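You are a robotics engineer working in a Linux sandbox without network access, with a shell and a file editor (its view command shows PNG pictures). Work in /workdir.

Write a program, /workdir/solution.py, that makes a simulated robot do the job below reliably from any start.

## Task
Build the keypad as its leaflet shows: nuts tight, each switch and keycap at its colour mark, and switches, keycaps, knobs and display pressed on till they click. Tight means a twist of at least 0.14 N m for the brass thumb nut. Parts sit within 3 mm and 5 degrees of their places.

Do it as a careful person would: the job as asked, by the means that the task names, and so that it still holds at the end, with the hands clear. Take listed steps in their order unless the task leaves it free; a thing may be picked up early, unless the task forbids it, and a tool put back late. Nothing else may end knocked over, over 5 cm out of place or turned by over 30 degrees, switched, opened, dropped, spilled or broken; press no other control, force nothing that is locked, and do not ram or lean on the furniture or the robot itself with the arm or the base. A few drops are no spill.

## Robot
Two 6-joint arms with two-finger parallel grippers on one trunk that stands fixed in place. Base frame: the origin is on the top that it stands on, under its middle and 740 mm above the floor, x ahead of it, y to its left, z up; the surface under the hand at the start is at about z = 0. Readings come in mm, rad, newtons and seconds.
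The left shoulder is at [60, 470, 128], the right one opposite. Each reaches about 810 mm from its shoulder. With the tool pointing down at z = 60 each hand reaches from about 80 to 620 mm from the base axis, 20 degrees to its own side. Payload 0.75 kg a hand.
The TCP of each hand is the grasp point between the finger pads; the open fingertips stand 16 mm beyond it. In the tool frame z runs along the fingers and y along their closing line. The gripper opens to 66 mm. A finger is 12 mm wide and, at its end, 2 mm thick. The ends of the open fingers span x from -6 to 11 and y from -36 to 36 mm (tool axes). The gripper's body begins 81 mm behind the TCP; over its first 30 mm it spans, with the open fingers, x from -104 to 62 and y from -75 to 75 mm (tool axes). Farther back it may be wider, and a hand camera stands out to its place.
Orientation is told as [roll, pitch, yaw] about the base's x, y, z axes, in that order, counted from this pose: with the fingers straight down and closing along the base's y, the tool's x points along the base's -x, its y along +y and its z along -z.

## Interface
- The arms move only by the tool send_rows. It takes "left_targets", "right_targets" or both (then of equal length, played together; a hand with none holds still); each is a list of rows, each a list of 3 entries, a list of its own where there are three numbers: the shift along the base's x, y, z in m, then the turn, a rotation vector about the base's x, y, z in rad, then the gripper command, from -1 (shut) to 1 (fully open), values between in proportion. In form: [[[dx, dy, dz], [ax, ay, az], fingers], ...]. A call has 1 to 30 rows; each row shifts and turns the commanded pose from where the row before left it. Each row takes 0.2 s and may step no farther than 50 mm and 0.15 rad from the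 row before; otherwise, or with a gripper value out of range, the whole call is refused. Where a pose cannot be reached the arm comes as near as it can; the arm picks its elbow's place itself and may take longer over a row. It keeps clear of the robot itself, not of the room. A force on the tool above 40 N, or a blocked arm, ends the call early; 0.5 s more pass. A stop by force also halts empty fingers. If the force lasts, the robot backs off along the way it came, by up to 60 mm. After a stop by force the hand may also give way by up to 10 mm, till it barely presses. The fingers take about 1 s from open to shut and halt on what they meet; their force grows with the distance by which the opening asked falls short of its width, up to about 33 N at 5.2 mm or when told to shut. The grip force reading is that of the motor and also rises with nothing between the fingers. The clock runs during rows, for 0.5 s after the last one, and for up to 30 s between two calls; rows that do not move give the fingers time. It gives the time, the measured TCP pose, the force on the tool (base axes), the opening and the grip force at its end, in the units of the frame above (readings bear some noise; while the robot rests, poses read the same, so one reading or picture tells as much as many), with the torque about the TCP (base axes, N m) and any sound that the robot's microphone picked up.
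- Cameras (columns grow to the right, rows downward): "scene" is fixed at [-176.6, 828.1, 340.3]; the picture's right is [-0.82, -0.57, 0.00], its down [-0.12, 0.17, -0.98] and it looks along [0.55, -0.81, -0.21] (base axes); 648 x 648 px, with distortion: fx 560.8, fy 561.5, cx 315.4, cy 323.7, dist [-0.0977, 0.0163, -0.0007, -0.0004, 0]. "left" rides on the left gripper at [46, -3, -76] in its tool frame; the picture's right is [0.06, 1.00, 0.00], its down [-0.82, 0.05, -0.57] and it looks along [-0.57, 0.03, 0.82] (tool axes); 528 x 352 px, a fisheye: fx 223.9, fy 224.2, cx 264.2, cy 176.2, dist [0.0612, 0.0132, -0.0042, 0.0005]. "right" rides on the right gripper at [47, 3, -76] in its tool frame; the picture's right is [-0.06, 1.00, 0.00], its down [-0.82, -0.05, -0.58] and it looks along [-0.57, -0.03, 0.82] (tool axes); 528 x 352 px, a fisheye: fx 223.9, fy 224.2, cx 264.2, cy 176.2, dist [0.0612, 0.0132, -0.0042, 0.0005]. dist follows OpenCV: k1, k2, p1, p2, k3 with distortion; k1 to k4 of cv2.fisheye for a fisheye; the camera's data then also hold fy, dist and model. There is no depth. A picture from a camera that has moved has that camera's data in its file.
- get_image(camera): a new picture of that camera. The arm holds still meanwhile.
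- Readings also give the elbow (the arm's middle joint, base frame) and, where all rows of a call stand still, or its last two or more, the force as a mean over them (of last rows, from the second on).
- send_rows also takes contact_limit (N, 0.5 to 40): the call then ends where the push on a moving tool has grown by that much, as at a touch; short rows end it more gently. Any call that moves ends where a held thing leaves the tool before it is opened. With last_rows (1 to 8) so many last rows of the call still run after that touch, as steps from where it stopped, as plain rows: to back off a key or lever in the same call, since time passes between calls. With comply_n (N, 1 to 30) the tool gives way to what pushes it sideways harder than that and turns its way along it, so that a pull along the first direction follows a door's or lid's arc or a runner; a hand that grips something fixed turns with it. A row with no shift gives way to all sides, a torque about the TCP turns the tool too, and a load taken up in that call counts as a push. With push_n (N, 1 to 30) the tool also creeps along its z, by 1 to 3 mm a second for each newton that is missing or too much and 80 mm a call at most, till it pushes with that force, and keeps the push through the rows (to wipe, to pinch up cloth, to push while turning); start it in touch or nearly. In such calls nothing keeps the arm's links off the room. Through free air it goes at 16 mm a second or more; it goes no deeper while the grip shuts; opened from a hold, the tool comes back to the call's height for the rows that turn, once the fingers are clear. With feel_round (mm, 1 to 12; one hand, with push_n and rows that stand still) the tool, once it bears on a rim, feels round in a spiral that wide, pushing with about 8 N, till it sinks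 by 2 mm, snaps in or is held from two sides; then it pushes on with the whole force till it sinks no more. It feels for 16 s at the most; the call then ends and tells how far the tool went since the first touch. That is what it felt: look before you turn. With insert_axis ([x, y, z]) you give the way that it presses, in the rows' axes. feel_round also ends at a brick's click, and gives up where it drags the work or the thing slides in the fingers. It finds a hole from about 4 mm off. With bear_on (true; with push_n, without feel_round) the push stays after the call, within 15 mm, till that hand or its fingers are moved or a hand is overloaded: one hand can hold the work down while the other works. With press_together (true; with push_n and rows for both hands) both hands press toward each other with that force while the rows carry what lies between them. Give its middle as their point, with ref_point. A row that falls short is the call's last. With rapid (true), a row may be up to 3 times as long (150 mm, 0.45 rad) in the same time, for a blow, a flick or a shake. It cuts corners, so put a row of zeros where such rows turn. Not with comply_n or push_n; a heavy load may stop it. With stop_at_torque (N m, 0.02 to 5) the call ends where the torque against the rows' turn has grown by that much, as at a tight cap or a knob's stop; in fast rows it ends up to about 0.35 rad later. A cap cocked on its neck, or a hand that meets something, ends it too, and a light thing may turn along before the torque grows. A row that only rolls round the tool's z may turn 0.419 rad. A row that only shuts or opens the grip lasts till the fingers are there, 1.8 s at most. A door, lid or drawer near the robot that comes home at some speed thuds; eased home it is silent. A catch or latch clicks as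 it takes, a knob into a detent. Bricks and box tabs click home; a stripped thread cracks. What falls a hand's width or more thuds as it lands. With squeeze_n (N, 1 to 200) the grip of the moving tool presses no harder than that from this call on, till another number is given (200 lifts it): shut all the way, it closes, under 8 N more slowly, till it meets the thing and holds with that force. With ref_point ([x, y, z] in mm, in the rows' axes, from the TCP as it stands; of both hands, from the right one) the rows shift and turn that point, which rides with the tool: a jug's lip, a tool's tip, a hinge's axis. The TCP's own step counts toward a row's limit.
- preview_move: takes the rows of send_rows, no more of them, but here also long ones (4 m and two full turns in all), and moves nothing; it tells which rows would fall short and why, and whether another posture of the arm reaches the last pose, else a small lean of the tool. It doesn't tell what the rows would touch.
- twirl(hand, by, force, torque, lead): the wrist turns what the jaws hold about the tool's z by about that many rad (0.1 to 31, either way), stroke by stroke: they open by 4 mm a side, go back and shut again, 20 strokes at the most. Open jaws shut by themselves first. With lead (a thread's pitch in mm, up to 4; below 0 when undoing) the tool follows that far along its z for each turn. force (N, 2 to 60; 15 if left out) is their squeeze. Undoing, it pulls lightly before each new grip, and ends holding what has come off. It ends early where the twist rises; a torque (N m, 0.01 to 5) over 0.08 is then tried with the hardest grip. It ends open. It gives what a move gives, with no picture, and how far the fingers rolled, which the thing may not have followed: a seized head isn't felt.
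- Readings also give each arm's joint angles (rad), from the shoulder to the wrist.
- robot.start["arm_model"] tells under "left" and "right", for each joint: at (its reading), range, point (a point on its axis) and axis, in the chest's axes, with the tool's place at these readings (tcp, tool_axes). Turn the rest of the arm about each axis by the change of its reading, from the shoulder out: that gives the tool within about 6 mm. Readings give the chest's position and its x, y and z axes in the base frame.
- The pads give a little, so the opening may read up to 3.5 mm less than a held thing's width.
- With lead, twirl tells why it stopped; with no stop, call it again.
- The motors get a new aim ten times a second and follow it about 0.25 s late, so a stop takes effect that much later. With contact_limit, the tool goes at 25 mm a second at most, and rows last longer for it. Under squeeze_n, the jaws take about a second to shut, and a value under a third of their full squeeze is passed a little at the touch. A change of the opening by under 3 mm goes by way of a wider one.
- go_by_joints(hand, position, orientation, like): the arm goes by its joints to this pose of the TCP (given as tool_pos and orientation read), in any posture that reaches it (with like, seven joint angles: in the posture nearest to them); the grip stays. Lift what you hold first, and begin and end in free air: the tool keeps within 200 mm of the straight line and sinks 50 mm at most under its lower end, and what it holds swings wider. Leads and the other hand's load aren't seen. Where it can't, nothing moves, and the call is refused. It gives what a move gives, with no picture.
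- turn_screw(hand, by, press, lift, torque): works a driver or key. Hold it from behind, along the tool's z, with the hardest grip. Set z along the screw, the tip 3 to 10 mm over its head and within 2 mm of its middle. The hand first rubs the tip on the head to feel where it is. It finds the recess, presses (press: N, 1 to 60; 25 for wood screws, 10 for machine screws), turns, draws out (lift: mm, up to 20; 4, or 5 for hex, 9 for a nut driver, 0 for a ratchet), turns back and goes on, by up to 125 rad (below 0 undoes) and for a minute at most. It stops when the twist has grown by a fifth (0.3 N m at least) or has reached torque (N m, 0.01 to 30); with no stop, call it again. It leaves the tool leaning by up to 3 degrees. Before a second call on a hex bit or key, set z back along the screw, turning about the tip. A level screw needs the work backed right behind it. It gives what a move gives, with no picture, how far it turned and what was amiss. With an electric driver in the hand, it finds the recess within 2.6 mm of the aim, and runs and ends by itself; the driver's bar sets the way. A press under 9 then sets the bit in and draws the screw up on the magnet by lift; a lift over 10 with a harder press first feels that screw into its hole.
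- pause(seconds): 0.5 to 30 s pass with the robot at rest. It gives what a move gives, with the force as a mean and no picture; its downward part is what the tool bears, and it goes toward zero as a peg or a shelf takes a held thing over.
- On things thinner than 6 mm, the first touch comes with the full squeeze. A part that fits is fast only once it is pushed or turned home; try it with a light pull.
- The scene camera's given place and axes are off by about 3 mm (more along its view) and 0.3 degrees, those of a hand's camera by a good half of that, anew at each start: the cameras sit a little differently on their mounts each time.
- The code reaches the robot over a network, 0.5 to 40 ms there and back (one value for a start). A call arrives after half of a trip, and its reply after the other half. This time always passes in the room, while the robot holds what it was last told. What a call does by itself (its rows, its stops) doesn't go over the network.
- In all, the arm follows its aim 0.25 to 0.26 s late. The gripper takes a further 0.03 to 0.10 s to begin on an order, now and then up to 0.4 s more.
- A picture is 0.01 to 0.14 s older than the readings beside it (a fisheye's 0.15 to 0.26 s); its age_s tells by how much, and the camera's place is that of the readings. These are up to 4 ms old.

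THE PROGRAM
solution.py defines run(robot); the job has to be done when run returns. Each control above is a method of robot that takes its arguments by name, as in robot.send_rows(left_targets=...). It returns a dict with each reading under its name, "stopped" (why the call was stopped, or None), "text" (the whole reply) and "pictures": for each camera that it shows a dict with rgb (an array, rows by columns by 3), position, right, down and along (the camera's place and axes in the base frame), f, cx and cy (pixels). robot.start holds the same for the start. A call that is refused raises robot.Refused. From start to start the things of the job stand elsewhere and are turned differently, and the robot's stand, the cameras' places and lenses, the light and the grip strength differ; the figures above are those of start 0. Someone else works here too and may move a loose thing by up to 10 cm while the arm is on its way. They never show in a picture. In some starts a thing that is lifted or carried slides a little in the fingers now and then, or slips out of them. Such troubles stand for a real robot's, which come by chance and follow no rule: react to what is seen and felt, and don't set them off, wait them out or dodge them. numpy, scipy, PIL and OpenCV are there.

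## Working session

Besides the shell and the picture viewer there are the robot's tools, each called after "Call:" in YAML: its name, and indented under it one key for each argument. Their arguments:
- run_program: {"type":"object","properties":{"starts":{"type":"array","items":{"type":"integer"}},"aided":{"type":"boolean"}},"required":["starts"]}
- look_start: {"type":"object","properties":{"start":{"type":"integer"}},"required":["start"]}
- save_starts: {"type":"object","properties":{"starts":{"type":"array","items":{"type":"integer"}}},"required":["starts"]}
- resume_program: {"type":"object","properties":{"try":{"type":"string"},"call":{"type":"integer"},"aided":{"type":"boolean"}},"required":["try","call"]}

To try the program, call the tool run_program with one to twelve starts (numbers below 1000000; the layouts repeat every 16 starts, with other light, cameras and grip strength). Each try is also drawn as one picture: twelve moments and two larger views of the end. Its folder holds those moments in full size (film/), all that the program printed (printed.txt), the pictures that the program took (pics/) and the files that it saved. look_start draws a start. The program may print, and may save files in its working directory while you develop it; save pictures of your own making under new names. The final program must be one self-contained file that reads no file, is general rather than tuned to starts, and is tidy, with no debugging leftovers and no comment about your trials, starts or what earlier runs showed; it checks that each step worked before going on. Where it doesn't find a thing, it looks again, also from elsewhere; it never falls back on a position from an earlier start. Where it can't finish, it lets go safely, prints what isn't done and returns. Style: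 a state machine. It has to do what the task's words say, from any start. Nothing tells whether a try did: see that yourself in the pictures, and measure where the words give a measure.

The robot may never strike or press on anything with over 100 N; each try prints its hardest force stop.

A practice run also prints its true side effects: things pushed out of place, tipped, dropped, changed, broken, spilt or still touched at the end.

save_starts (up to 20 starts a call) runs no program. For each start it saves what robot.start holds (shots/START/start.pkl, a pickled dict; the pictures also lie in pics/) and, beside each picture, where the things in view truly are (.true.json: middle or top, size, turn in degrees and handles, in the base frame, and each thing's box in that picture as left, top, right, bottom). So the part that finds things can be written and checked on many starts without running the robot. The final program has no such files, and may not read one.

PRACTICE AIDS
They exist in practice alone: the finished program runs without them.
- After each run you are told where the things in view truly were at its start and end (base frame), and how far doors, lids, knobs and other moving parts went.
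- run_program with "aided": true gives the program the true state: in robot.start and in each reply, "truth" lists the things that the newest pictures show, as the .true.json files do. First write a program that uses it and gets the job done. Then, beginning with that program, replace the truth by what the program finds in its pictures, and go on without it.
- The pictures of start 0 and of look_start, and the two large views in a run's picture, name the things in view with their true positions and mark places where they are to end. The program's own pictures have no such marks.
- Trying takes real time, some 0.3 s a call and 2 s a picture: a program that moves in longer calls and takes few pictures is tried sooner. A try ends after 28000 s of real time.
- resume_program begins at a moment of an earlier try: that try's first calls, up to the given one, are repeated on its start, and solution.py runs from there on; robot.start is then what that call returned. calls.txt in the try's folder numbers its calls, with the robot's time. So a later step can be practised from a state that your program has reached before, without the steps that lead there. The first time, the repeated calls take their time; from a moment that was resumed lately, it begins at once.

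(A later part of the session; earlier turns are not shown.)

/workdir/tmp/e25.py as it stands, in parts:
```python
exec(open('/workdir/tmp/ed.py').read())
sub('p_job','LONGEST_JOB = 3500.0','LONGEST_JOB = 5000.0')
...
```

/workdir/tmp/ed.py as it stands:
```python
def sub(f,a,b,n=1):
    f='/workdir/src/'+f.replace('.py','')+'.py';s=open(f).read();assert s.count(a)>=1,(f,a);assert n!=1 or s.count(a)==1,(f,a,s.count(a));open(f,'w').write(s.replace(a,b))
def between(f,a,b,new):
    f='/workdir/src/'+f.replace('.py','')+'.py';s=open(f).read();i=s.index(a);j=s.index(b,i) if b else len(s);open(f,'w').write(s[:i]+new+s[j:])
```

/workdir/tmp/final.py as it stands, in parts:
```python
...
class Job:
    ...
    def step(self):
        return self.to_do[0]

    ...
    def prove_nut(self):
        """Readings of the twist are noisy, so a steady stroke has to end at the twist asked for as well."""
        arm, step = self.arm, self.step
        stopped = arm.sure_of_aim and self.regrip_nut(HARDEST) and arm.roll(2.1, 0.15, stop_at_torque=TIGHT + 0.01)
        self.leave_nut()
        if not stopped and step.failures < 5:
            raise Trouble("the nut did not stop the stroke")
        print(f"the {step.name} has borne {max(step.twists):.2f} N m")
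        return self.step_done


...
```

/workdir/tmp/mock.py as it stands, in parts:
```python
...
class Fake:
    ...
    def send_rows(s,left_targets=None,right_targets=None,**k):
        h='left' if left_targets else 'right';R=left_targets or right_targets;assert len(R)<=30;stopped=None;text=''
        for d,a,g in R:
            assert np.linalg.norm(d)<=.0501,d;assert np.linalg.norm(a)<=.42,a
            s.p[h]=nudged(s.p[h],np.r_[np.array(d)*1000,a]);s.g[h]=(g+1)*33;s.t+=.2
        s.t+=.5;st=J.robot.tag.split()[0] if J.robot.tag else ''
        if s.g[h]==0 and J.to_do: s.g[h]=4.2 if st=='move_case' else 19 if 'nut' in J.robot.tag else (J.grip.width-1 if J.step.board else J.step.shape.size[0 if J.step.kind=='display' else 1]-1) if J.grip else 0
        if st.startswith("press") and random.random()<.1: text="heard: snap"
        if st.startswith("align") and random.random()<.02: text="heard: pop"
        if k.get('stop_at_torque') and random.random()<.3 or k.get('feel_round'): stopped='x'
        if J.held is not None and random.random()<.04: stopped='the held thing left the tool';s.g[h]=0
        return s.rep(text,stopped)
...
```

```bash
cd /workdir; cat > tmp/e26.py <<'E'
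exec(open('/workdir/tmp/ed.py').read())
sub('p_job','if not stopped and step.failures < 5:','if "torque" not in (stopped or "") and step.failures < 5:')
E
python3 tmp/e26.py; sed -i "s/or k.get('feel_round'): stopped='x'/or k.get('feel_round'): stopped='the torque grew'/" tmp/mock.py; (python3 tmp/mock.py 1 > /tmp/m1.txt 2>&1 &) ; python3 tmp/build.py /workdir/tmp/final.py | tail -1; sed -n 1,430p tmp/final.py
```

```text
2707 lines; over 125: [524, 644, 1030, 1214, 1695, 1715, 1735, 1841, 2136]
"""Builds the keypad: boards onto the case, nuts, switches, keycaps, display and knobs.

Lengths are in mm, angles in rad, poses are 4 x 4 matrices. A part's own frame has its origin in
the middle of its underside, x along the key row (red to yellow) and y toward the orange rim.
"""
import re
from collections import namedtuple
from contextlib import suppress
from copy import copy
from itertools import product, takewhile

import cv2
import numpy as np
from scipy.spatial.transform import Rotation
from scipy.special import ndtri
from scipy.stats import theilslopes

cv2.setNumThreads(1)


# ---------------------------------------------------------------- poses

def pose(at=(0, 0, 0), turn=(0, 0, 0)):
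    """The pose with this origin and this rotation vector."""
    result = np.eye(4)
    result[:3, :3] = cv2.Rodrigues(np.array(turn, float))[0]
    result[:3, 3] = at
    return result


def level(at, yaw=0.0):
    return pose(at, (0, 0, yaw))


def hand_down(at, yaw=0.0):
    """The tool pose with the fingers straight down."""
    return level(at, yaw) @ np.diag([-1.0, 1.0, -1.0, 1.0])


def inverse(frame):
    return np.linalg.inv(frame)


def apply(frame, points):
    return np.asarray(points, float) @ frame[:3, :3].T + frame[:3, 3]


def turn_of(frame):
    return Rotation.from_matrix(frame[:3, :3]).as_rotvec()


def yaw_of(frame):
    return np.arctan2(frame[1, 0], frame[0, 0])


def tilt_of(frame):
    return np.arccos(np.clip(frame[2, 2], -1, 1))


def wrap(angle, period=2 * np.pi):
    return (angle + period / 2) % period - period / 2


def nudged(frame, step):
    """The frame shifted by step[:3] and turned about its own origin by step[3:], in outer axes."""
    result = pose(turn=step[3:]) @ frame
    result[:3, 3] = frame[:3, 3] + step[:3]
    return result


def step_to(start, goal):
    """The step that nudges start into goal."""
    return np.r_[goal[:3, 3] - start[:3, 3], turn_of(goal @ inverse(start))]


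def unit(vectors):
    return vectors / (np.linalg.norm(vectors, axis=-1, keepdims=True) + 1e-12)


def first(entry):
    return entry[0]


def jacobian(function, values, steps):
    """The function's value and its slopes by finite differences."""
    here = function(values)
    columns = [(function(values + step * axis) - here) / step for step, axis in zip(steps, np.eye(len(values)))]
    return here, np.array(columns).T


def robust_step(slopes, errors, scale, offsets, spreads, trust=1):
    """A Gauss-Newton step under a Cauchy loss, with a Gaussian prior that pulls the offsets to zero."""
    weighted = slopes.T * trust / (scale ** 2 + errors ** 2)
    prior = 1 / np.asarray(spreads, float) ** 2
    return -np.linalg.solve(weighted @ slopes + np.diag(prior), weighted @ errors + prior * offsets)


# ---------------------------------------------------------------- arm geometry

SHOULDERS = {"left": np.array([60.0, 470.0, 128.0]), "right": np.array([60.0, -470.0, 128.0])}
FEET = [((0, 0), 65), ((60, -470), 100), ((60, 470), 100)]      # of the robot's pole and arms, as middle and radius
LINKS = [((0, 0, 0), 2), ((0, 0, 0), 1), ((59.55, 0, 300), 1), ((0, 0, 300), 2), ((0, 0, 0), 1), ((0, 0, 0), 2)]
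WRIST_TO_TCP = 199.8
MOUNTS = {"left": pose((46.5, -2.8, -76.48), np.radians([-28.10, -26.45, 83.61])),
          "right": pose((46.42, 2.8, -76.28), np.radians([-26.89, -28.56, 90.22]))}


def beside_feet(points):
    """How far points lie from the robot's feet, seen from above."""
    return np.min([np.linalg.norm(points[..., :2] - middle, axis=-1) - radius for middle, radius in FEET], axis=0)


def chain(side, joints):
    """The tool's pose, and the axis and place of each joint."""
    frame, axes, places = pose(SHOULDERS[side]), [], []
    for angle, (offset, axis) in zip(joints, LINKS):
        frame = frame @ pose(offset, angle * np.eye(3)[axis])
        axes.append(frame[:3, axis])
        places.append(frame[:3, 3])
    return frame @ pose((0, 0, WRIST_TO_TCP)), np.array(axes), np.array(places)


def joints_for(side, tool):
    """The joint angles of a tool pose with the elbow up, or None out of reach."""
    wrist = tool[:3, 3] - WRIST_TO_TCP * tool[:3, 2] - SHOULDERS[side]
    upper, lower, crook = np.hypot(59.55, 300), 300.0, np.arctan2(59.55, 300)
    span = np.linalg.norm(wrist)
    if not 60 < span < upper + lower:
        return None
    bend = np.arccos((span ** 2 - upper ** 2 - lower ** 2) / (2 * upper * lower))
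    lean = np.arccos(wrist[2] / span) - np.arctan2(lower * np.sin(bend), upper + lower * np.cos(bend))
    swing = np.arctan2(wrist[1], wrist[0])
    rest = (inverse(level((0, 0, 0), swing) @ pose(turn=(0, lean + bend, 0))) @ tool)[:3, :3]
    return np.array([swing, lean - crook, bend + crook, np.arctan2(rest[1, 2], rest[0, 2]),
                     np.arccos(np.clip(rest[2, 2], -1, 1)), np.arctan2(rest[2, 1], -rest[2, 0])])


class Calibration:
    """How an arm's true pose differs from its readings, where its camera truly sits and how it blurs."""

    # Joint offsets, sag of shoulder and elbow, lean and height of the stand.
    SPREADS = np.array([0.02, 0.02, 0.02, 0.05, 0.05, 0.05, 0.008, 0.008, 0.004, 0.004, 1.0])

    def __init__(self, side):
        self.side = side
        self.values = np.zeros(len(self.SPREADS))
        self.mount, self.blur = MOUNTS[side], 1.0

    def true_pose(self, joints, values=None):
        values = self.values if values is None else values
        forearm = np.sin(joints[1] + joints[2])
        sag = [0, values[6] * (np.sin(joints[1] + 0.2) + 0.6 * forearm - 1), values[7] * (forearm - 0.8), 0, 0, 0]
        shoulder = SHOULDERS[self.side]
        stand = pose(shoulder + (0, 0, values[10]), (values[8], values[9], 0)) @ pose(-shoulder)
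        return stand @ chain(self.side, joints + values[:6] + sag)[0]

    def to_true(self, read):
        return self.true_pose(joints_for(self.side, read))

    def to_read(self, true):
        """The pose that the readings show when the tool is truly here, or None out of reach."""
        read = true
        for _ in range(6):
            joints = joints_for(self.side, read)
            if joints is None:
                return None
            read = read @ inverse(self.true_pose(joints)) @ true
        return read


# ---------------------------------------------------------------- pictures

TIPS = np.array([3.5, 0, 16.2])     # the middle of the fingertips in the tool's frame
# The outline of the +y finger as its camera sees it, y counted from the pad.
FINGER_OUTLINE = np.array([(13.67, 13.44, -10), (8.46, 2, 16.16), (8.46, 0, 16.16), (-1.35, 0, 16.16),
                           (-23.81, 6.31, -45)])
FINGER_ROOT = np.array([(-25, 5, -62), (-30, 6, -80), (-30, 70, -80), (21, 70, -50), (20.5, 40, -35), (19, 14, -33),
                        (18, 18, -22)])
MAT_GREY = 140.0
MAT_TOP = 8.0


def sample(image, pixels):
    pixels = np.atleast_2d(pixels).astype(np.float32)
    grid = pixels if pixels.ndim == 3 else pixels[None]
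    values = cv2.remap(image, grid, None, cv2.INTER_LINEAR, borderMode=cv2.BORDER_REPLICATE)
    return values if pixels.ndim == 3 else values[0]


def trace(corners, step=4.0, margin=0.0):
    """Points along a line through the corners, and the line's direction at each."""
    points, directions = [], []
    for start, end in zip(corners[:-1], corners[1:]):
        length = np.linalg.norm(end - start)
        if length > 2 * margin:
            along = np.linspace(margin, length - margin, max(2, int(length / step)))
            points.append(start + np.outer(along / length, end - start))
            directions.append(np.tile((end - start) / length, (len(along), 1)))
    return np.vstack(points), np.vstack(directions)


def find_edges(score, pixels, normals, reach):
    """For each pixel: how far along its normal the score falls most steeply, and by how much."""
    steps = np.arange(-reach - 1.5, reach + 1.51, 0.5)
    profile = sample(score, pixels[:, None] + normals[:, None] * steps[None, :, None])
    fall, steps = profile[:, :-4] - profile[:, 4:], steps[2:-2]
    best = 1 + np.argmax((fall * (1 - 0.3 * (steps / reach) ** 2))[:, 1:-1], axis=1)
    before, peak, after = (fall[np.arange(len(pixels)), best + k] for k in (-1, 0, 1))
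    shift = np.clip(0.5 * (before - after) / np.minimum(before - 2 * peak + after, -1e-6), -1, 1)
    return steps[best] + 0.5 * shift, peak


class View:
    """A picture of a hand camera, with the arm's joints and opening at that moment."""

    def __init__(self, picture, calibration, opening, gains=(1, 1, 1)):
        self.calibration, self.opening = calibration, opening
        self.raw = np.asarray(picture["rgb"], np.uint8)
        self.focal = np.array([picture["f"], picture["fy"]])
        self.centre = np.array([picture["cx"], picture["cy"]])
        self.bend = np.array(picture["dist"][:4], float)
        camera = pose(picture["position"])
        camera[:3, :3] = Rotation.from_matrix(np.array([picture[k] for k in ("right", "down", "along")]).T).as_matrix()
        self.joints = joints_for(calibration.side, camera @ inverse(MOUNTS[calibration.side]))
        self.refresh(gains)

    def refresh(self, gains):
        """Takes over the white balance and the calibration as it now stands."""
        self.rgb = self.raw * np.asarray(gains, np.float32)
        self.tool = self.calibration.true_pose(self.joints)
        self.camera = self.tool @ self.calibration.mount
        self.blur = self.calibration.blur
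        self.free = self._free_pixels()
        self.scores = {}

    def _free_pixels(self):
        """1 where the picture shows the room, 0 on the fingers and outside the lens."""
        free = np.zeros(self.raw.shape[:2], np.uint8)
        cv2.circle(free, tuple(int(c) for c in self.centre), 250, 1, -1)
        free[[0, 1, -2, -1]] = 0
        outline = np.vstack([FINGER_OUTLINE, FINGER_ROOT, FINGER_OUTLINE[:1]])
        fingers = np.zeros_like(free)
        for sign in (1, -1):
            points = trace((outline + (0, self.opening / 2, 0)) * (1, sign, 1))[0]
            pixels = self.project(points, self.calibration.mount)
            cv2.fillPoly(fingers, [np.round(pixels * 8).astype(np.int32)], 1, shift=3)
        return (free & (1 - cv2.dilate(fingers, np.ones((3, 3), np.uint8)))).astype(np.float32)

    def blank(self, points, margin=3):
        """Leaves out the pixels of a thing in the hand."""
        hull = cv2.convexHull(np.round(self.project(points)).astype(np.int32))
        covered = cv2.fillConvexPoly(np.zeros(self.free.shape, np.uint8), hull, 1)
        self.free = self.free * (1 - cv2.dilate(covered, np.ones((2 * margin + 1, 2 * margin + 1), np.uint8)))

    def in_tool(self):
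        """The same picture with the tool's frame for its world."""
        view = copy(self)
        view.tool, view.camera = np.eye(4), self.calibration.mount
        return view

    def _bent(self, angle):
        (k1, k2, k3, k4), power = self.bend, angle * angle
        return angle * (1 + power * (k1 + power * (k2 + power * (k3 + power * k4))))

    def project(self, points, camera=None):
        camera = self.camera if camera is None else camera
        local = (points - camera[:3, 3]) @ camera[:3, :3]
        aside = np.hypot(local[..., 0], local[..., 1]) + 1e-9
        stretch = self._bent(np.minimum(np.arctan2(aside, local[..., 2]), 1.6)) / aside
        return self.centre + self.focal * local[..., :2] * stretch[..., None]

    def rays(self, pixels):
        """The direction of each pixel in the camera's own axes."""
        flat = (np.asarray(pixels, float) - self.centre) / self.focal
        radius = np.linalg.norm(flat, axis=-1, keepdims=True) + 1e-9
        angles = np.linspace(0, 1.5, 300)
        angle = np.interp(radius, self._bent(angles), angles)
        return np.concatenate([flat / radius * np.sin(angle), np.cos(angle)], axis=-1)

    def on_plane(self, rays, height, camera=None):
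        """Where rays of this camera meet a level plane."""
        camera = self.camera if camera is None else camera
        rays = rays @ camera[:3, :3].T
        return camera[:3, 3] + rays * ((height - camera[2, 3]) / np.minimum(rays[..., 2], -0.05))[..., None]

    def shows(self, pixels):
        return sample(self.free, pixels) > 0.99

    def edge_normals(self, points, directions, camera=None):
        """The pixels of points on edges, and unit normals toward the right of each edge's run."""
        pixels = self.project(points, camera)
        run = unit(self.project(points + 0.1 * directions, camera) - pixels)
        return pixels, np.c_[-run[:, 1], run[:, 0]]


def fit_mount(calibration, views):
    """Finds where the camera truly sits on the hand, and its blur, from the outline of the open fingers."""
    view = views[0]
    darkness = -np.percentile([v.raw.max(axis=2) for v in views], 60, axis=0).astype(np.float32)
    opening = np.mean([v.opening for v in views])
    points, directions = trace(FINGER_OUTLINE + (0, opening / 2, 0), step=1.5, margin=2.5)
    points, directions = np.vstack([points, points * (1, -1, 1)]), np.vstack([directions, directions * (-1, 1, -1)])
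    nominal, shift = MOUNTS[calibration.side], np.zeros(6)
    for reach in (12, 12, 8, 5, 3, 2, 2):
        pixels, normals = view.edge_normals(points, directions, nudged(nominal, shift))
        offsets, strength = find_edges(darkness, pixels, normals, reach)
        found = pixels + normals * offsets[:, None]

        def errors(values):
            return np.sum((view.project(points, nudged(nominal, values)) - found) * normals, axis=1)[strength > 15]

        here, slopes = jacobian(errors, shift, [0.01] * 3 + [1e-4] * 3)
        shift = shift + robust_step(slopes, here, reach / 3, shift, [1.7] * 3 + [0.002] * 3)
    calibration.mount = nudged(nominal, shift)
    contrast = sample(darkness, found - 4 * normals) - sample(darkness, found + 4 * normals)
    sharpness = np.median((strength / np.maximum(contrast, 1))[contrast > 40])
    calibration.blur = float(np.clip(1 / ndtri(0.5 + min(sharpness, 0.95) / 2) + 0.15, 0.7, 2.5))


def ground_grid(low, high, height, step):
    """A grid of points on a level plane; rows run along x, columns along y."""
    xs, ys = np.meshgrid(np.arange(low[0], high[0], step), np.arange(low[1], high[1], step), indexing="ij")
    return np.stack([xs, ys, np.full_like(xs, height, dtype=float)], axis=-1)


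def white_balance(views):
    """The gains that turn the mat a neutral grey."""
    points, colours = ground_grid((260, -380), (440, 380), MAT_TOP, 6.0).reshape(-1, 3), []
    for view in views:
        pixels = view.project(points[np.linalg.norm(points - view.camera[:3, 3], axis=1) < 300])
        if len(pixels):
            colours.append(sample(view.raw, pixels)[view.shows(pixels)])
    return MAT_GREY / np.median(np.vstack(colours), axis=0)


# ---------------------------------------------------------------- first calibration from coloured outlines

# Hue range in degrees and least saturation of the strong colours.
HUES = {"red": (350, 372, 0.5), "pink": (320, 350, 0.4), "orange": (14, 35, 0.72), "yellow": (39, 60, 0.68),
        "green": (95, 165, 0.35), "blue": (200, 240, 0.5), "purple": (250, 290, 0.35)}
BENCH = np.array([(10, -580), (525, 450)])


def colour_mask(rgb, name):
    hue, saturation, value = cv2.split(cv2.cvtColor(rgb.astype(np.float32), cv2.COLOR_RGB2HSV))
    low, high, least = HUES[name]
    return (((hue - low) % 360 < high - low) & (saturation > least) & (value > 35)).astype(np.uint8)


def on_bench(points):
    return np.all((points[..., :2] > BENCH[0]) & (points[..., :2] < BENCH[1]), axis=-1)


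def near_camera(view, points, ratio=1.25):
    """Whether points are seen from steeply enough above."""
    away = points - view.camera[:3, 3]
    return np.hypot(away[..., 0], away[..., 1]) < -ratio * away[..., 2]


def align_views(calibration, views, heights, touches=()):
    """Fits the calibration so that the outlines of coloured things fall together in all the views.

    heights gives, for each colour to be used, the height of its things and how unsure that is; touches are the
    joint angles at which the fingertips bore on the mat."""
    distances, outlines = [], []
    for view in views:
        distances.append([])
        rays, colours = [], []
        for index, (name, (height, _)) in enumerate(heights.items()):
            mask = cv2.morphologyEx(colour_mask(view.rgb, name), cv2.MORPH_OPEN, np.ones((2, 2), np.uint8))
            contours = [c for c in cv2.findContours(mask, cv2.RETR_EXTERNAL, cv2.CHAIN_APPROX_NONE)[0] if len(c) > 20]
            mask = cv2.drawContours(np.zeros_like(mask), contours, -1, 1, -1)
            inner = cv2.erode(mask, np.ones((3, 3), np.uint8))
            distances[-1].append(np.minimum(cv2.distanceTransform(1 - mask, cv2.DIST_L2, 5), 200)
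                                 - cv2.distanceTransform(inner, cv2.DIST_L2, 5))
            for contour in contours:
                pixels = contour[::max(5, len(contour) // 30), 0]
                pixels = pixels[sample(cv2.blur(view.free, (5, 5)), pixels) > 0.99] if len(pixels) else pixels
                points = view.on_plane(view.rays(pixels), height)
                rays.extend(view.rays(pixels[near_camera(view, points) & on_bench(points)]))
                colours.extend([index] * (len(rays) - len(colours)))
        outlines.append((np.reshape(rays, (-1, 3)), np.array(colours, int)))
    owner = np.concatenate([np.full(len(colours), i) for i, (_, colours) in enumerate(outlines)])
    colour = np.concatenate([colours for _, colours in outlines])
    levels, doubts = np.array(list(heights.values()), float).T
    count = len(calibration.values)
    spreads = np.r_[calibration.SPREADS, doubts]

    def scene(values):
        cameras = [calibration.true_pose(view.joints, values[:count]) @ calibration.mount for view in views]
        points = [view.on_plane(rays, (levels + values[count:])[colours], camera)
                  for view, camera, (rays, colours) in zip(views, cameras, outlines)]
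        return cameras, np.vstack(points)

    def above_mat(values):
        tools = [calibration.true_pose(joints, values[:count]) for joints in touches]
        return np.array([apply(tool, TIPS)[2] - MAT_TOP for tool in tools])

    values = np.r_[calibration.values, np.zeros(len(levels))]
    coarse = () if touches else (16, 16, 12, 12, 8, 8, 6)
    for scale in coarse + (4, 4, 3, 2, 2, 1.5, 1.5, 1.5, 1.5):
        cameras, points = scene(values)
        pairs = []
        for i, view in enumerate(views):
            pixels = view.project(points, cameras[i])
            usable = (owner != i) & view.shows(pixels) & near_camera(view, points)
            pairs += [(i, k, np.flatnonzero(usable & (colour == k))) for k in range(len(levels))]
        pairs = [pair for pair in pairs if len(pair[2])]
        chosen = [(i, k, index, views[i].project(points[index], cameras[i])) for i, k, index in pairs]
        gaps = np.concatenate([sample(distances[i][k], at) for i, k, _, at in chosen])
        uphill = np.vstack([np.array([sample(distances[i][k], at + d) - sample(distances[i][k], at - d)
                                      for d in np.eye(2)]).T / 2 for i, k, _, at in chosen])

        def along(trial):
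            trial_cameras, trial_points = scene(trial)
            moved = np.vstack([views[i].project(trial_points[index], trial_cameras[i]) for i, _, index in pairs])
            return np.sum(moved * uphill, axis=1)

        misses, tip_slopes = jacobian(above_mat, values, spreads / 100)
        slopes = np.vstack([jacobian(along, values, spreads / 100)[1], tip_slopes])
        errors = np.r_[gaps, misses]
        trust = np.r_[np.abs(gaps) < 4 * scale, np.full(len(touches), 1000)]
        values = values + 1.3 * robust_step(slopes, errors, scale, values, spreads / 4, trust)
    calibration.values = values[:count]


# ---------------------------------------------------------------- the large parts, followed by their outlines

def score_image(view, name):
    """An image that is high on things of this look and low around them."""
```

```bash
cd /workdir; sed -n 431,860p tmp/final.py
```

```text
    if name not in view.scores:
        red, green, blue = cv2.split(view.rgb)
        brightest = np.maximum(np.maximum(red, green), blue)
        greenness = 2 * np.maximum(green - np.maximum(red, blue), 0)
        view.scores.update(green=greenness, plain=-greenness,
                           pink=np.maximum(np.minimum(red - green, 3 * (blue - green) + 30), 0),
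                           orange=np.maximum(red - green / 2 - blue / 2, 0), bright=brightest, dark=-brightest)
    return view.scores[name]


def square(length, width, height=0.0, middle=(0, 0)):
    corners = np.array([(-1, -1), (1, -1), (1, 1), (-1, 1)]) * (length / 2, width / 2) + middle
    return np.c_[corners, np.full(4, height)]


def circle(diameter, height, middle=(0, 0)):
    angles = np.arange(18) * np.pi / 9
    return np.c_[diameter / 2 * np.c_[np.cos(angles), np.sin(angles)] + middle, np.full(18, height)]


def block(ring, bottom):
    """The lowest and the highest corner of the box under a ring."""
    return np.array([np.r_[ring.min(axis=0)[:2], bottom], ring.max(axis=0)])


class Outline:
    """Points on the top edge of a solid or of a hole in it; the look tells the solid from what lies beside it."""

    def __init__(self, look, ring, depth=0.0, hole=False, step=3.0):
        self.look, self.ring, self.depth, self.hole, self.step = look, ring, depth, hole, step
        ring = ring[::-1] if hole else ring
        if len(ring) == 4:
            self.points, self.directions = trace(np.vstack([ring, ring[:1]]), step, margin=1.5)
        else:
            self.points, self.directions = ring, unit(np.roll(ring, -1, axis=0) - np.roll(ring, 1, axis=0))
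        self.outward = np.cross(self.directions, (0, 0, 1))

    def shifted(self, by):
        return Outline(self.look, self.ring + by, self.depth, self.hole, self.step)


class Board:
    """A large flat part.

    seat is its origin in the case's frame, blocks hide its outlines, and areas are (look, ring, weight) for the
    search from above."""

    def __init__(self, name, size, seat, outlines, blocks, areas):
        self.name, self.size, self.seat = name, np.array(size, float), np.array(seat, float)
        self.outlines, self.blocks, self.areas = outlines, blocks, areas
        top = square(*size)
        self.rim = trace(np.vstack([top, top[:1]]), 10.0)[0]


NEAR, WIDE = (6, 4, 3, 2, 2), (16, 12, 8, 6, 4, 3, 2, 2)    # how far edges are sought, in pixels, round by round
COLOURS = ("red", "brown", "blue", "white", "green", "yellow")
KEY_X = dict(zip(COLOURS, (np.arange(6) - 2.5) * 19.05))
RACK_TOP, CASE_FEET = 20.0, 2.0
STUD_X, STUD_Y, STUD_TOP = (-76, 76), -15.0, 22.0
ENCODERS = [(-104, 14), (104, 14)]
RIM = square(244, 6, 15.5, (0, 32))
MARKS = {colour: square(14.2, 5.5, 2, (x, -12.2)) for colour, x in KEY_X.items()}
HEADER = square(12, 5, 5.6, (0, 16))
COMPONENTS = [HEADER, square(10, 10, 2.8, (-57, 18))] + [square(12, 12, 8.1, at) for at in ENCODERS]
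INSET = np.array([(0.3,), (-0.3,)])     # keeps a block from hiding its own outline
CASE = Board("case", (244, 70, 10), (0, 0, 0),
             [Outline("dark", square(244, 70, 10), 10), Outline("orange", RIM, 5.5)],
             [block(RIM, 10) + INSET],
             [("dark", square(244, 64, 10, (0, -3)), 1), ("orange", RIM, 10)])
CIRCUIT = Board("circuit board", (232, 56, 1.6), (0, STUD_Y + 13, 10),
                [Outline("green", square(232, 56, 1.6), 1.6)]
                + [Outline("plain", ring, ring[0, 2] - 1.6, step=2.0) for ring in COMPONENTS]
                + [Outline("green", circle(5.8, 1.6, (x, -13)), 1.6, hole=True) for x in STUD_X],
                [block(ring, 1) + INSET for ring in COMPONENTS] + [block(square(7, 7, 20, at), 2) for at in ENCODERS],
                [("green", square(232, 56, 1.6), 1)] + [("green", ring, -6) for ring in COMPONENTS])
DAMPER = Board("damper", (172, 28, 3), (0, STUD_Y, 11.6),
               [Outline("pink", square(172, 28, 3), 3), Outline("pink", square(112.6, 16.6, 3), 3, hole=True)]
               + [Outline("pink", circle(5.8, 3, (x, 0)), 3, hole=True) for x in STUD_X], [],
               [("pink", square(172, 28, 3), 1), ("pink", square(112, 16, 3), -1.5)])
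PLATE = Board("switch plate", (176, 31, 2), (0, STUD_Y, 14.6),
              [Outline("dark", square(176, 31, 2), 2)]
              + [Outline("bright", ring, step=1.5) for colour, ring in MARKS.items() if colour != "brown"], [],
              [("dark", square(176, 31, 2), 1), ("dark", square(190, 45, 2), -0.4)]
              + [(colour, MARKS[colour], 10) for colour in ("red", "blue", "green", "yellow")])
BOARDS = (CIRCUIT, DAMPER, PLATE)


def stack(boards, blocks=()):
    """The case with these boards on it, as one part."""
    outlines, blocks = list(CASE.outlines), CASE.blocks + list(blocks)
    for board in boards:
        blocks += [entry + board.seat for entry in board.blocks]
        blocks.append(block(square(*board.size), 0) + board.seat + INSET)
        shown = {CIRCUIT: board.outlines[:-2], DAMPER: board.outlines[:PLATE not in boards], PLATE: board.outlines[1:]}[board]
        outlines += [outline.shifted(board.seat) for outline in shown]
    areas = [("green", square(232, 56, 11.6, CIRCUIT.seat[:2]), 1), ("orange", RIM, 10),
             ("green", square(*PLATE.size, PLATE.seat[:2]), -1)]
    return Board("keypad", CASE.size, CASE.seat, outlines, blocks, areas if boards else CASE.areas)


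def hidden(eye, points, blocks):
    """Which points the blocks hide from the eye."""
    result = np.zeros(len(points), bool)
    toward = eye - points
    toward[np.abs(toward) < 1e-6] = 1e-6
    for low, high in blocks:
        first, second = (low - points) / toward, (high - points) / toward
        enter, leave = np.minimum(first, second).max(axis=1), np.maximum(first, second).min(axis=1)
        result |= (enter < leave) & (leave > 0.01) & (enter < 1)
    return result


def measure_outlines(view, board, frame, reach):
    """Finds the outlines near where they are expected.

    Returns the points in the part's frame, where the picture has them, weighted edge normals, whether they lie on
    edges that run along or across the part, and how many points of either sort should have shown."""
    eye = apply(inverse(frame), view.camera[:3, 3])
    rows, expected = [], 0
    for outline in board.outlines:
        # Where a side shows, a narrow one blurs into the top edge; of a wide one the lower edge is taken.
        drop = np.outer((np.sum((eye - outline.points) * outline.outward, axis=1) > 0) * outline.depth, (0, 0, 1))
        directions = outline.directions @ frame[:3, :3].T
        pixels, normals = view.edge_normals(apply(frame, outline.points), directions)
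        side = np.abs(np.sum((view.project(apply(frame, outline.points - drop)) - pixels) * normals, axis=1))
        wide = (side > 5) | (outline.look in ("dark", "plain"))
        points = outline.points - drop * np.where(wide, 1, 0.5)[:, None]
        pixels, normals = view.edge_normals(apply(frame, points), directions)
        offsets, strength = find_edges(score_image(view, outline.look), pixels, normals, reach)
        found = pixels + normals * offsets[:, None]
        usable = ~hidden(eye, points, board.blocks) & near_camera(view, apply(frame, points), 2.2)
        usable &= view.shows(found - 2.5 * normals) & view.shows(found + 2.5 * normals)
        sorts = np.abs(outline.directions[:, :2]) > 0.7
        expected += sorts[usable].sum(axis=0)
        usable &= (strength > 10) & (np.abs(offsets) < reach)
        weights = 1 / np.hypot(1, np.where(wide, np.minimum(side, 1.5), side))
        rows.append((points[usable], found[usable], (normals * weights[:, None])[usable], sorts[usable]))
    return [np.vstack(column) for column in zip(*rows)] + [expected]


def follow_outlines(views, board, frame, spreads, reaches=(8, 6, 4, 3, 2, 2)):
    """Fits a part's pose to pictures; spreads tells how far it may be off, in the part's own axes.

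    Returns the pose, and the shares of its lengthwise and of its crosswise edges that the pictures bear out."""
    step = np.zeros(6)
    for reach in reaches:
        measured = [measure_outlines(view, board, frame @ pose(step[:3], step[3:]), reach) for view in views]

        def misses(values):
            trial = frame @ pose(values[:3], values[3:])
            return np.concatenate([np.sum((view.project(apply(trial, points)) - found) * normals, axis=1)
                                   for view, (points, found, normals, *_) in zip(views, measured)])

        for _ in range(2):
            errors, slopes = jacobian(misses, step, [0.01] * 3 + [1e-4] * 3)
            step = step + robust_step(slopes, errors, reach / 4, step, np.array(spreads) / 3)
    good = np.vstack([entry[3] for entry in measured])[np.abs(errors) < 0.8].sum(axis=0)
    return frame @ pose(step[:3], step[3:]), good / (5 + sum(entry[4] for entry in measured))


def look_mask(view, look):
    """1 where a picture has this look, below 0 where it has not."""
    if look == "dark":
        bluish_gloss = (view.rgb[..., 2] - view.rgb[..., 0] - 14) / 6
        dark = np.maximum((105 + score_image(view, look)) / 20, bluish_gloss)
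        return np.clip(dark, -1, 1) * (1 - colour_mask(view.rgb, "green"))
    if look == "orange":
        return np.clip((score_image(view, look) - 85) / 20, -0.2, 1)
    if look in ("green", "pink"):
        return np.clip((score_image(view, look) - 22) / 12, -1, 1)
    return 1.2 * cv2.dilate(colour_mask(view.rgb, look), np.ones((3, 3), np.uint8)).astype(np.float32) - 0.2


def seen_from_above(views, images, grid):
    """The mean of the images where they show the grid's points, and the sum of their weights."""
    total, weights = 0, 0
    for view, image in zip(views, images):
        pixels = view.project(grid)
        weight = view.shows(pixels) & near_camera(view, grid, 1.5)
        weight = weight * (view.camera[2, 3] - grid[..., 2]) / np.linalg.norm(grid - view.camera[:3, 3], axis=-1)
        total, weights = total + (sample(image, pixels).T * weight.T ** 2).T, weights + weight ** 2
    return (total.T / (weights.T + 1e-3)).T.astype(np.float32), weights


def search_board(views, board, floor, region=BENCH):
    """The score and the pose of the best match for a part that lies on a floor of this height."""
    cell, reach = 2.0, 66
    grid = ground_grid(region[0], region[1], floor + board.areas[0][1][0, 2] + 1, cell)
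    evidence = {look: seen_from_above(views, [look_mask(view, look) for view in views], grid)[0]
                for look in {area[0] for area in board.areas}}
    for image in evidence.values():
        image[beside_feet(grid) < 15] = -1
    best = []
    for yaw in np.radians(np.arange(0, 360, 4)):
        score = 0
        for look, image in evidence.items():
            kernel = np.zeros((2 * reach + 1, 2 * reach + 1), np.float32)
            for _, ring, weight in (area for area in board.areas if area[0] == look):
                corners = np.round((apply(level((0, 0, 0), yaw), ring)[:, 1::-1] / cell + reach) * 8).astype(np.int32)
                kernel += weight * cv2.fillConvexPoly(np.zeros_like(kernel), corners, 1, shift=3)
            score = score + cv2.filter2D(image, -1, kernel, borderType=cv2.BORDER_CONSTANT)
        at = np.unravel_index(np.argmax(score), score.shape)
        best.append((score[at], level(np.r_[grid[at][:2], floor], yaw)))
    return max(best, key=lambda entry: entry[0])


def locate(views, board, floors, region):
    """Searches pictures for a large part, which may lean. Returns its pose and how well that is borne out."""
    leans = board in BOARDS
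    spreads, found = (8, 8, 10, 0.45 if leans else 0.01, 0.05 if leans else 0.01, 0.05), []
    for floor in floors:
        seed = search_board(views, board, floor, region)[1]
        for roll in (0, 0.45, -0.45) if leans else (0,):
            found += [follow_outlines(views, board, seed @ level((0, 0, 0), yaw) @ pose(turn=(roll, 0, 0)), spreads, WIDE[1:])
                      for yaw in (0, np.pi)]
            frame, shares = max(found, key=lambda entry: min(entry[1]))
            if min(shares) > 0.48:
                return frame, shares
    return frame, shares


# ---------------------------------------------------------------- the small parts, fitted by drawing them

BODY, BLACK = 0, 1
FINE = 3    # drawn points to a pixel's side
# Colour differences count more than differences of brightness.
CONTRAST = np.array([(0.35, 0.35, 0.35), (0.9, -0.9, 0), (0.5, 0.5, -1.0)], np.float32)


# The colour of each paint where the mat is MAT_GREY, and the least and the most light that it gives back.
PAINTS = {"red": ((172, 58, 52), 0.35, 1.5), "brown": ((118, 71, 48), 0.35, 1.4),
          "blue": ((56, 90, 160), 0.35, 1.5), "white": ((188, 182, 172), 0.5, 1.5),
          "green": ((60, 126, 68), 0.35, 1.5), "yellow": ((188, 150, 52), 0.35, 1.5),
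          "brass": ((140, 103, 30), 0.25, 2.0), "grey": ((150, 149, 148), 0.3, 1.7),
          "purple": ((100, 62, 160), 0.3, 1.5), "black": ((40, 39, 38), 0.2, 1.3)}


def nearest_shade(colours, paint):
    """The nearest colours that a paint can take in light, shade and gloss."""
    colour, least, most = PAINTS[paint]
    metric = CONTRAST.T @ CONTRAST
    toward, white = metric @ colour / (colour @ metric @ colour), metric.sum(axis=0) / metric.sum()
    gloss = 0
    for _ in range(4):
        shade = np.clip((colours - gloss) @ toward, least, most)[..., None] * colour
        gloss = np.clip((colours - shade) @ white, 0, 50)[..., None]
    return shade + gloss


def misfit(difference):
    """A robust measure of colour differences."""
    return np.log1p(np.sum((difference @ CONTRAST.T) ** 2, axis=-1) / 15 ** 2)


def shaded(background, rgb):
    """The background, darkened where a shadow explains the picture better."""
    share = np.sum(rgb * background, axis=-1) / (np.sum(background ** 2, axis=-1) + 1)
    return background * np.clip(share, 0.75, 1)[..., None]


class Shape:
    """A stack of solids, each given as (lower ring, upper ring, material, dark inlay or None)."""

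    def __init__(self, solids, period, rests, mirrors=False):
        self.period, self.rests = period, rests     # the turn after which it looks alike; tilts it can lie at
        self.mirrors = mirrors                      # whether its top may glare
        self.materials, self.faces, corners = [BODY], [], []
        for lower, upper, material, inlay in solids:
            count, group = len(lower), max(1, len(lower) // 6)
            faces = [([lower[i], lower[(i + 1) % count], upper[(i + 1) % count], upper[i]], material, i % group == 0)
                     for i in range(count)]
            faces += [(lower[::-1], material, True), (upper, material, True)]
            faces += [] if inlay is None else [(inlay, BLACK, True)]
            for ring, face_material, own_colour in faces:
                if own_colour:
                    self.materials.append(face_material)
                span = slice(len(corners), len(corners) + len(ring))
                self.faces.append((span, len(self.materials) - 1, lower[0, 2], upper[0, 2]))
                corners.extend(ring)
        self.corners, self.materials = np.array(corners), np.array(self.materials)
        self.anchors = np.array([self.corners[face[0]][0] for face in self.faces])
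        self.normals = np.array([np.cross(*np.diff(self.corners[face[0]][:3], axis=0)) for face in self.faces])
        self.spans = np.array([face[2:] for face in self.faces])
        # Colours to draw it in when only its edges matter.
        self.inks = np.zeros((len(self.materials) - 1, 3))
        for face, normal in zip(self.faces, unit(self.normals)):
            shade = 25 * abs(normal[2]) + 10 * bool(period) * abs(normal[0])
            self.inks[face[1] - 1] = np.array((100, 100, 100) if self.materials[face[1]] == BODY else (20, 20, 20)) + shade
        self.height = self.corners[:, 2].max()
        self.middle = np.array([0, 0, self.height / 2])
        self.size = np.ptp(self.corners, axis=0)

    def resting(self, at, floor, yaw=0.0, tilt=0.0):
        """Its pose when it lies on the floor with its middle over this point."""
        frame = level((0, 0, 0), yaw) @ pose(turn=(tilt, 0, 0))
        frame[:2, 3] = at[:2] - apply(frame, self.middle)[:2]
        frame[2, 3] = floor - self.lowest(frame)
        return frame

    def lowest(self, frame):
        return apply(frame, self.corners)[:, 2].min()

    def moved(self, frame, step):
        """The pose nudged about the part's middle."""
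        return nudged(frame @ pose(self.middle), step) @ pose(-self.middle)


class Patch:
    """The piece of a picture around a small part."""

    def __init__(self, view, at, radius):
        self.view = view
        self.scale = view.focal[0] / np.linalg.norm(at - view.camera[:3, 3])
        half = int(radius * self.scale) + 4
        self.corner, self.size = np.round(view.project(at)) - half, 2 * half + 1
        grid = self.corner + np.stack(np.meshgrid(np.arange(self.size), np.arange(self.size)), axis=-1)
        self.rgb, self.free = sample(view.rgb, grid), view.shows(grid).astype(np.float32)
        cell = np.arange(self.size * FINE) // FINE
        self.cells = (cell[:, None] * self.size + cell).ravel()

    def _draw(self, shape, frame, inks):
        """A finely drawn picture of the part, each face in its ink."""
        pixels = (self.view.project(apply(frame, shape.corners)) - self.corner + 0.5) * FINE - 0.5
        pixels = np.round(np.clip(pixels, -3000, 3000) * 8).astype(np.int32)
        eye = (self.view.camera[:3, 3] - frame[:3, 3]) @ frame[:3, :3]
        facing = np.flatnonzero(np.sum((eye - shape.anchors) * shape.normals, axis=1) > 0)
        farness = np.abs(np.clip(eye[2], shape.spans[facing, 0], shape.spans[facing, 1]) - eye[2])
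        canvas = np.zeros((self.size * FINE, self.size * FINE, len(inks[0])), np.uint8)
        for index in facing[np.argsort(-farness, kind="stable")]:
            span, label = shape.faces[index][:2]
            cv2.fillConvexPoly(canvas, pixels[span], inks[label - 1], shift=3)
        return canvas

    def cover(self, shape, frame):
        """Each pixel's share of the background and of each face."""
        count = len(shape.materials)
        labels = self._draw(shape, frame, [(label,) for label in range(1, count)]).ravel()
        shares = np.bincount(self.cells * count + labels, minlength=self.size ** 2 * count).astype(np.float32)
        return cv2.GaussianBlur(shares.reshape(self.size, self.size, count) / FINE ** 2, (0, 0), self.view.blur)

    def paint(self, shape, frame, colours, background):
        """The picture that the part would give."""
        drawn = self._draw(shape, frame, np.c_[colours / 1.25, np.full(len(colours), 255)].tolist())
        drawn = cv2.resize(drawn, (self.size, self.size), interpolation=cv2.INTER_AREA).astype(np.float32)
        drawn = cv2.GaussianBlur(drawn, (0, 0), self.view.blur)
        return 1.25 * drawn[..., :3] + (1 - drawn[..., 3:] / 255) * background

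    def around(self, cover, margin):
        """The pixels on the part or within margin mm of it."""
        outside = (cover[..., 0] > 0.5).astype(np.uint8)
        return cv2.distanceTransform(outside, cv2.DIST_L2, 3) < margin * self.scale + 2 * self.view.blur + 0.5

    def filled_in(self, hole):
        """The picture with the hole filled in from its surroundings."""
        total = np.dstack([self.rgb, np.ones_like(self.free)]) * (~hole * self.free)[..., None]
        near = cv2.GaussianBlur(total, (0, 0), 1.5)
        total = near + 0.02 * cv2.blur(near, (11, 11)) + 1e-4 * total.mean(axis=(0, 1))
        return total[..., :3] / (total[..., 3:] + 1e-12)

    def face_colours(self, cover, background, shape, paint):
        """The colour of each face that explains the picture best, kept near what its paint can look like."""
        faces = cover[..., 1:].reshape(self.size ** 2, -1)
        rest = (self.rgb - cover[..., :1] * background).reshape(-1, 3)
        weighted = faces.T * self.free.ravel()
        overlap, seen = weighted @ faces, weighted @ rest
        mean = seen.sum(axis=0) / (overlap.sum() + 1e-6)
        colours = np.linalg.solve(overlap + 0.3 * np.eye(len(overlap)), seen + 0.3 * mean)
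        allowed = np.where(shape.materials[1:, None] == BLACK, nearest_shade(colours, "black"),
                           nearest_shade(colours, paint))
        if shape.mirrors and colours[-2:].max() > 1.1 * MAT_GREY:
            allowed[-2:] = colours[-2:]
        return np.clip(allowed + np.clip(colours - allowed, -6, 6), 0, 315)


def fit_shape(patches, part, frame, spreads, margins=(3, 3, 2, 1, 0, 0, 0), prior=None):
    """Fits a small part's pose to pictures, from coarse to fine.

    spreads tells how far the pose may be off the prior; 0 holds a value. A margin tells, for one round,
    how far the pose may still be off."""
    shape, prior = SHAPES[part[0]], frame if prior is None else prior
    spreads = np.array(spreads, float)
    free = np.flatnonzero(spreads)
    step = step_to(prior @ pose(shape.middle), frame @ pose(shape.middle))
    probes = np.array([1, 1, 1.5, 0.1, 0.1, 0.1]) * 0.7 / patches[0].scale
    for margin in margins:
        slopes, errors = [], []
        for patch in patches:
            cover = patch.cover(shape, shape.moved(prior, step))
            region = patch.around(cover, margin)
            background = patch.filled_in(region)
            colours = patch.face_colours(cover, background, shape, part[1])

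            def filtered(image):
                image = image @ CONTRAST.T * patch.free[..., None]
                if margin:
                    image = cv2.GaussianBlur(image, (0, 0), 0.5 * margin * patch.scale)
                else:
                    image = image - 0.8 * cv2.blur(image, (9, 9))
                return image[region].ravel()

            def drawn(offset):
                return patch.paint(shape, shape.moved(prior, step + offset), colours, background)

            errors.append(filtered(drawn(0) - patch.rgb))
            slopes.append([filtered(drawn(probe / 2) - drawn(-probe / 2)) / probe.sum() for probe in np.diag(probes)[free]])
        change = robust_step(np.hstack(slopes).T, np.concatenate(errors), 40.0 if margin else 15.0, step[free],
                             spreads[free] / 4)
        limit = (3 + 2 * margin) * probes[free]
        step[free] += np.clip(1.3 * change, -limit, limit)
    return shape.moved(prior, step)


# tilts at which a part can lie are in degrees
SHAPES = {
    "switch": Shape([(square(12.2, 12.2, 0), square(13.8, 13.8, 1), BLACK, None),
                     (square(13.8, 13.8, 1), square(13.8, 13.8, 5), BLACK, None),
                     (square(15.6, 15.6, 5), square(13.9, 13.9, 11), BODY, square(7, 7, 11)),
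                     (square(3.9, 1.3, 11), square(3.9, 1.3, 15), BODY, None),
                     (square(1.3, 3.9, 11), square(1.3, 3.9, 15), BODY, None)], np.pi / 2, (0, 30, 70, 96, 120, 144)),
    "cap": Shape([(square(17.4, 17.4, 0), square(13.2, 13.2, 9.4), BODY, square(4.4, 4.4, 0)[::-1])], np.pi / 2,
                 (0, 20, 40, 102, 180)),
    "nut": Shape([(circle(11, 0), circle(11, 3.6), BODY, circle(5.5, 0)[::-1]),
                  (circle(19.6, 3.6), circle(19.6, 13), BODY, circle(5.5, 13))], 0, (0, 25, 90, 115, 180), True),
    "knob": Shape([(circle(20, 0), circle(20, 12.8), BODY, None),
                   (circle(20, 12.8), circle(17.6, 14), BODY, None)], 0, (0, 25, 90), True),
    "display": Shape([(square(37.5, 17.6, 0), square(37.5, 17.6, 9), BODY, square(31.9, 11.8, 9))], np.pi,
                     (0, 25, 90, 180), True),
}
```

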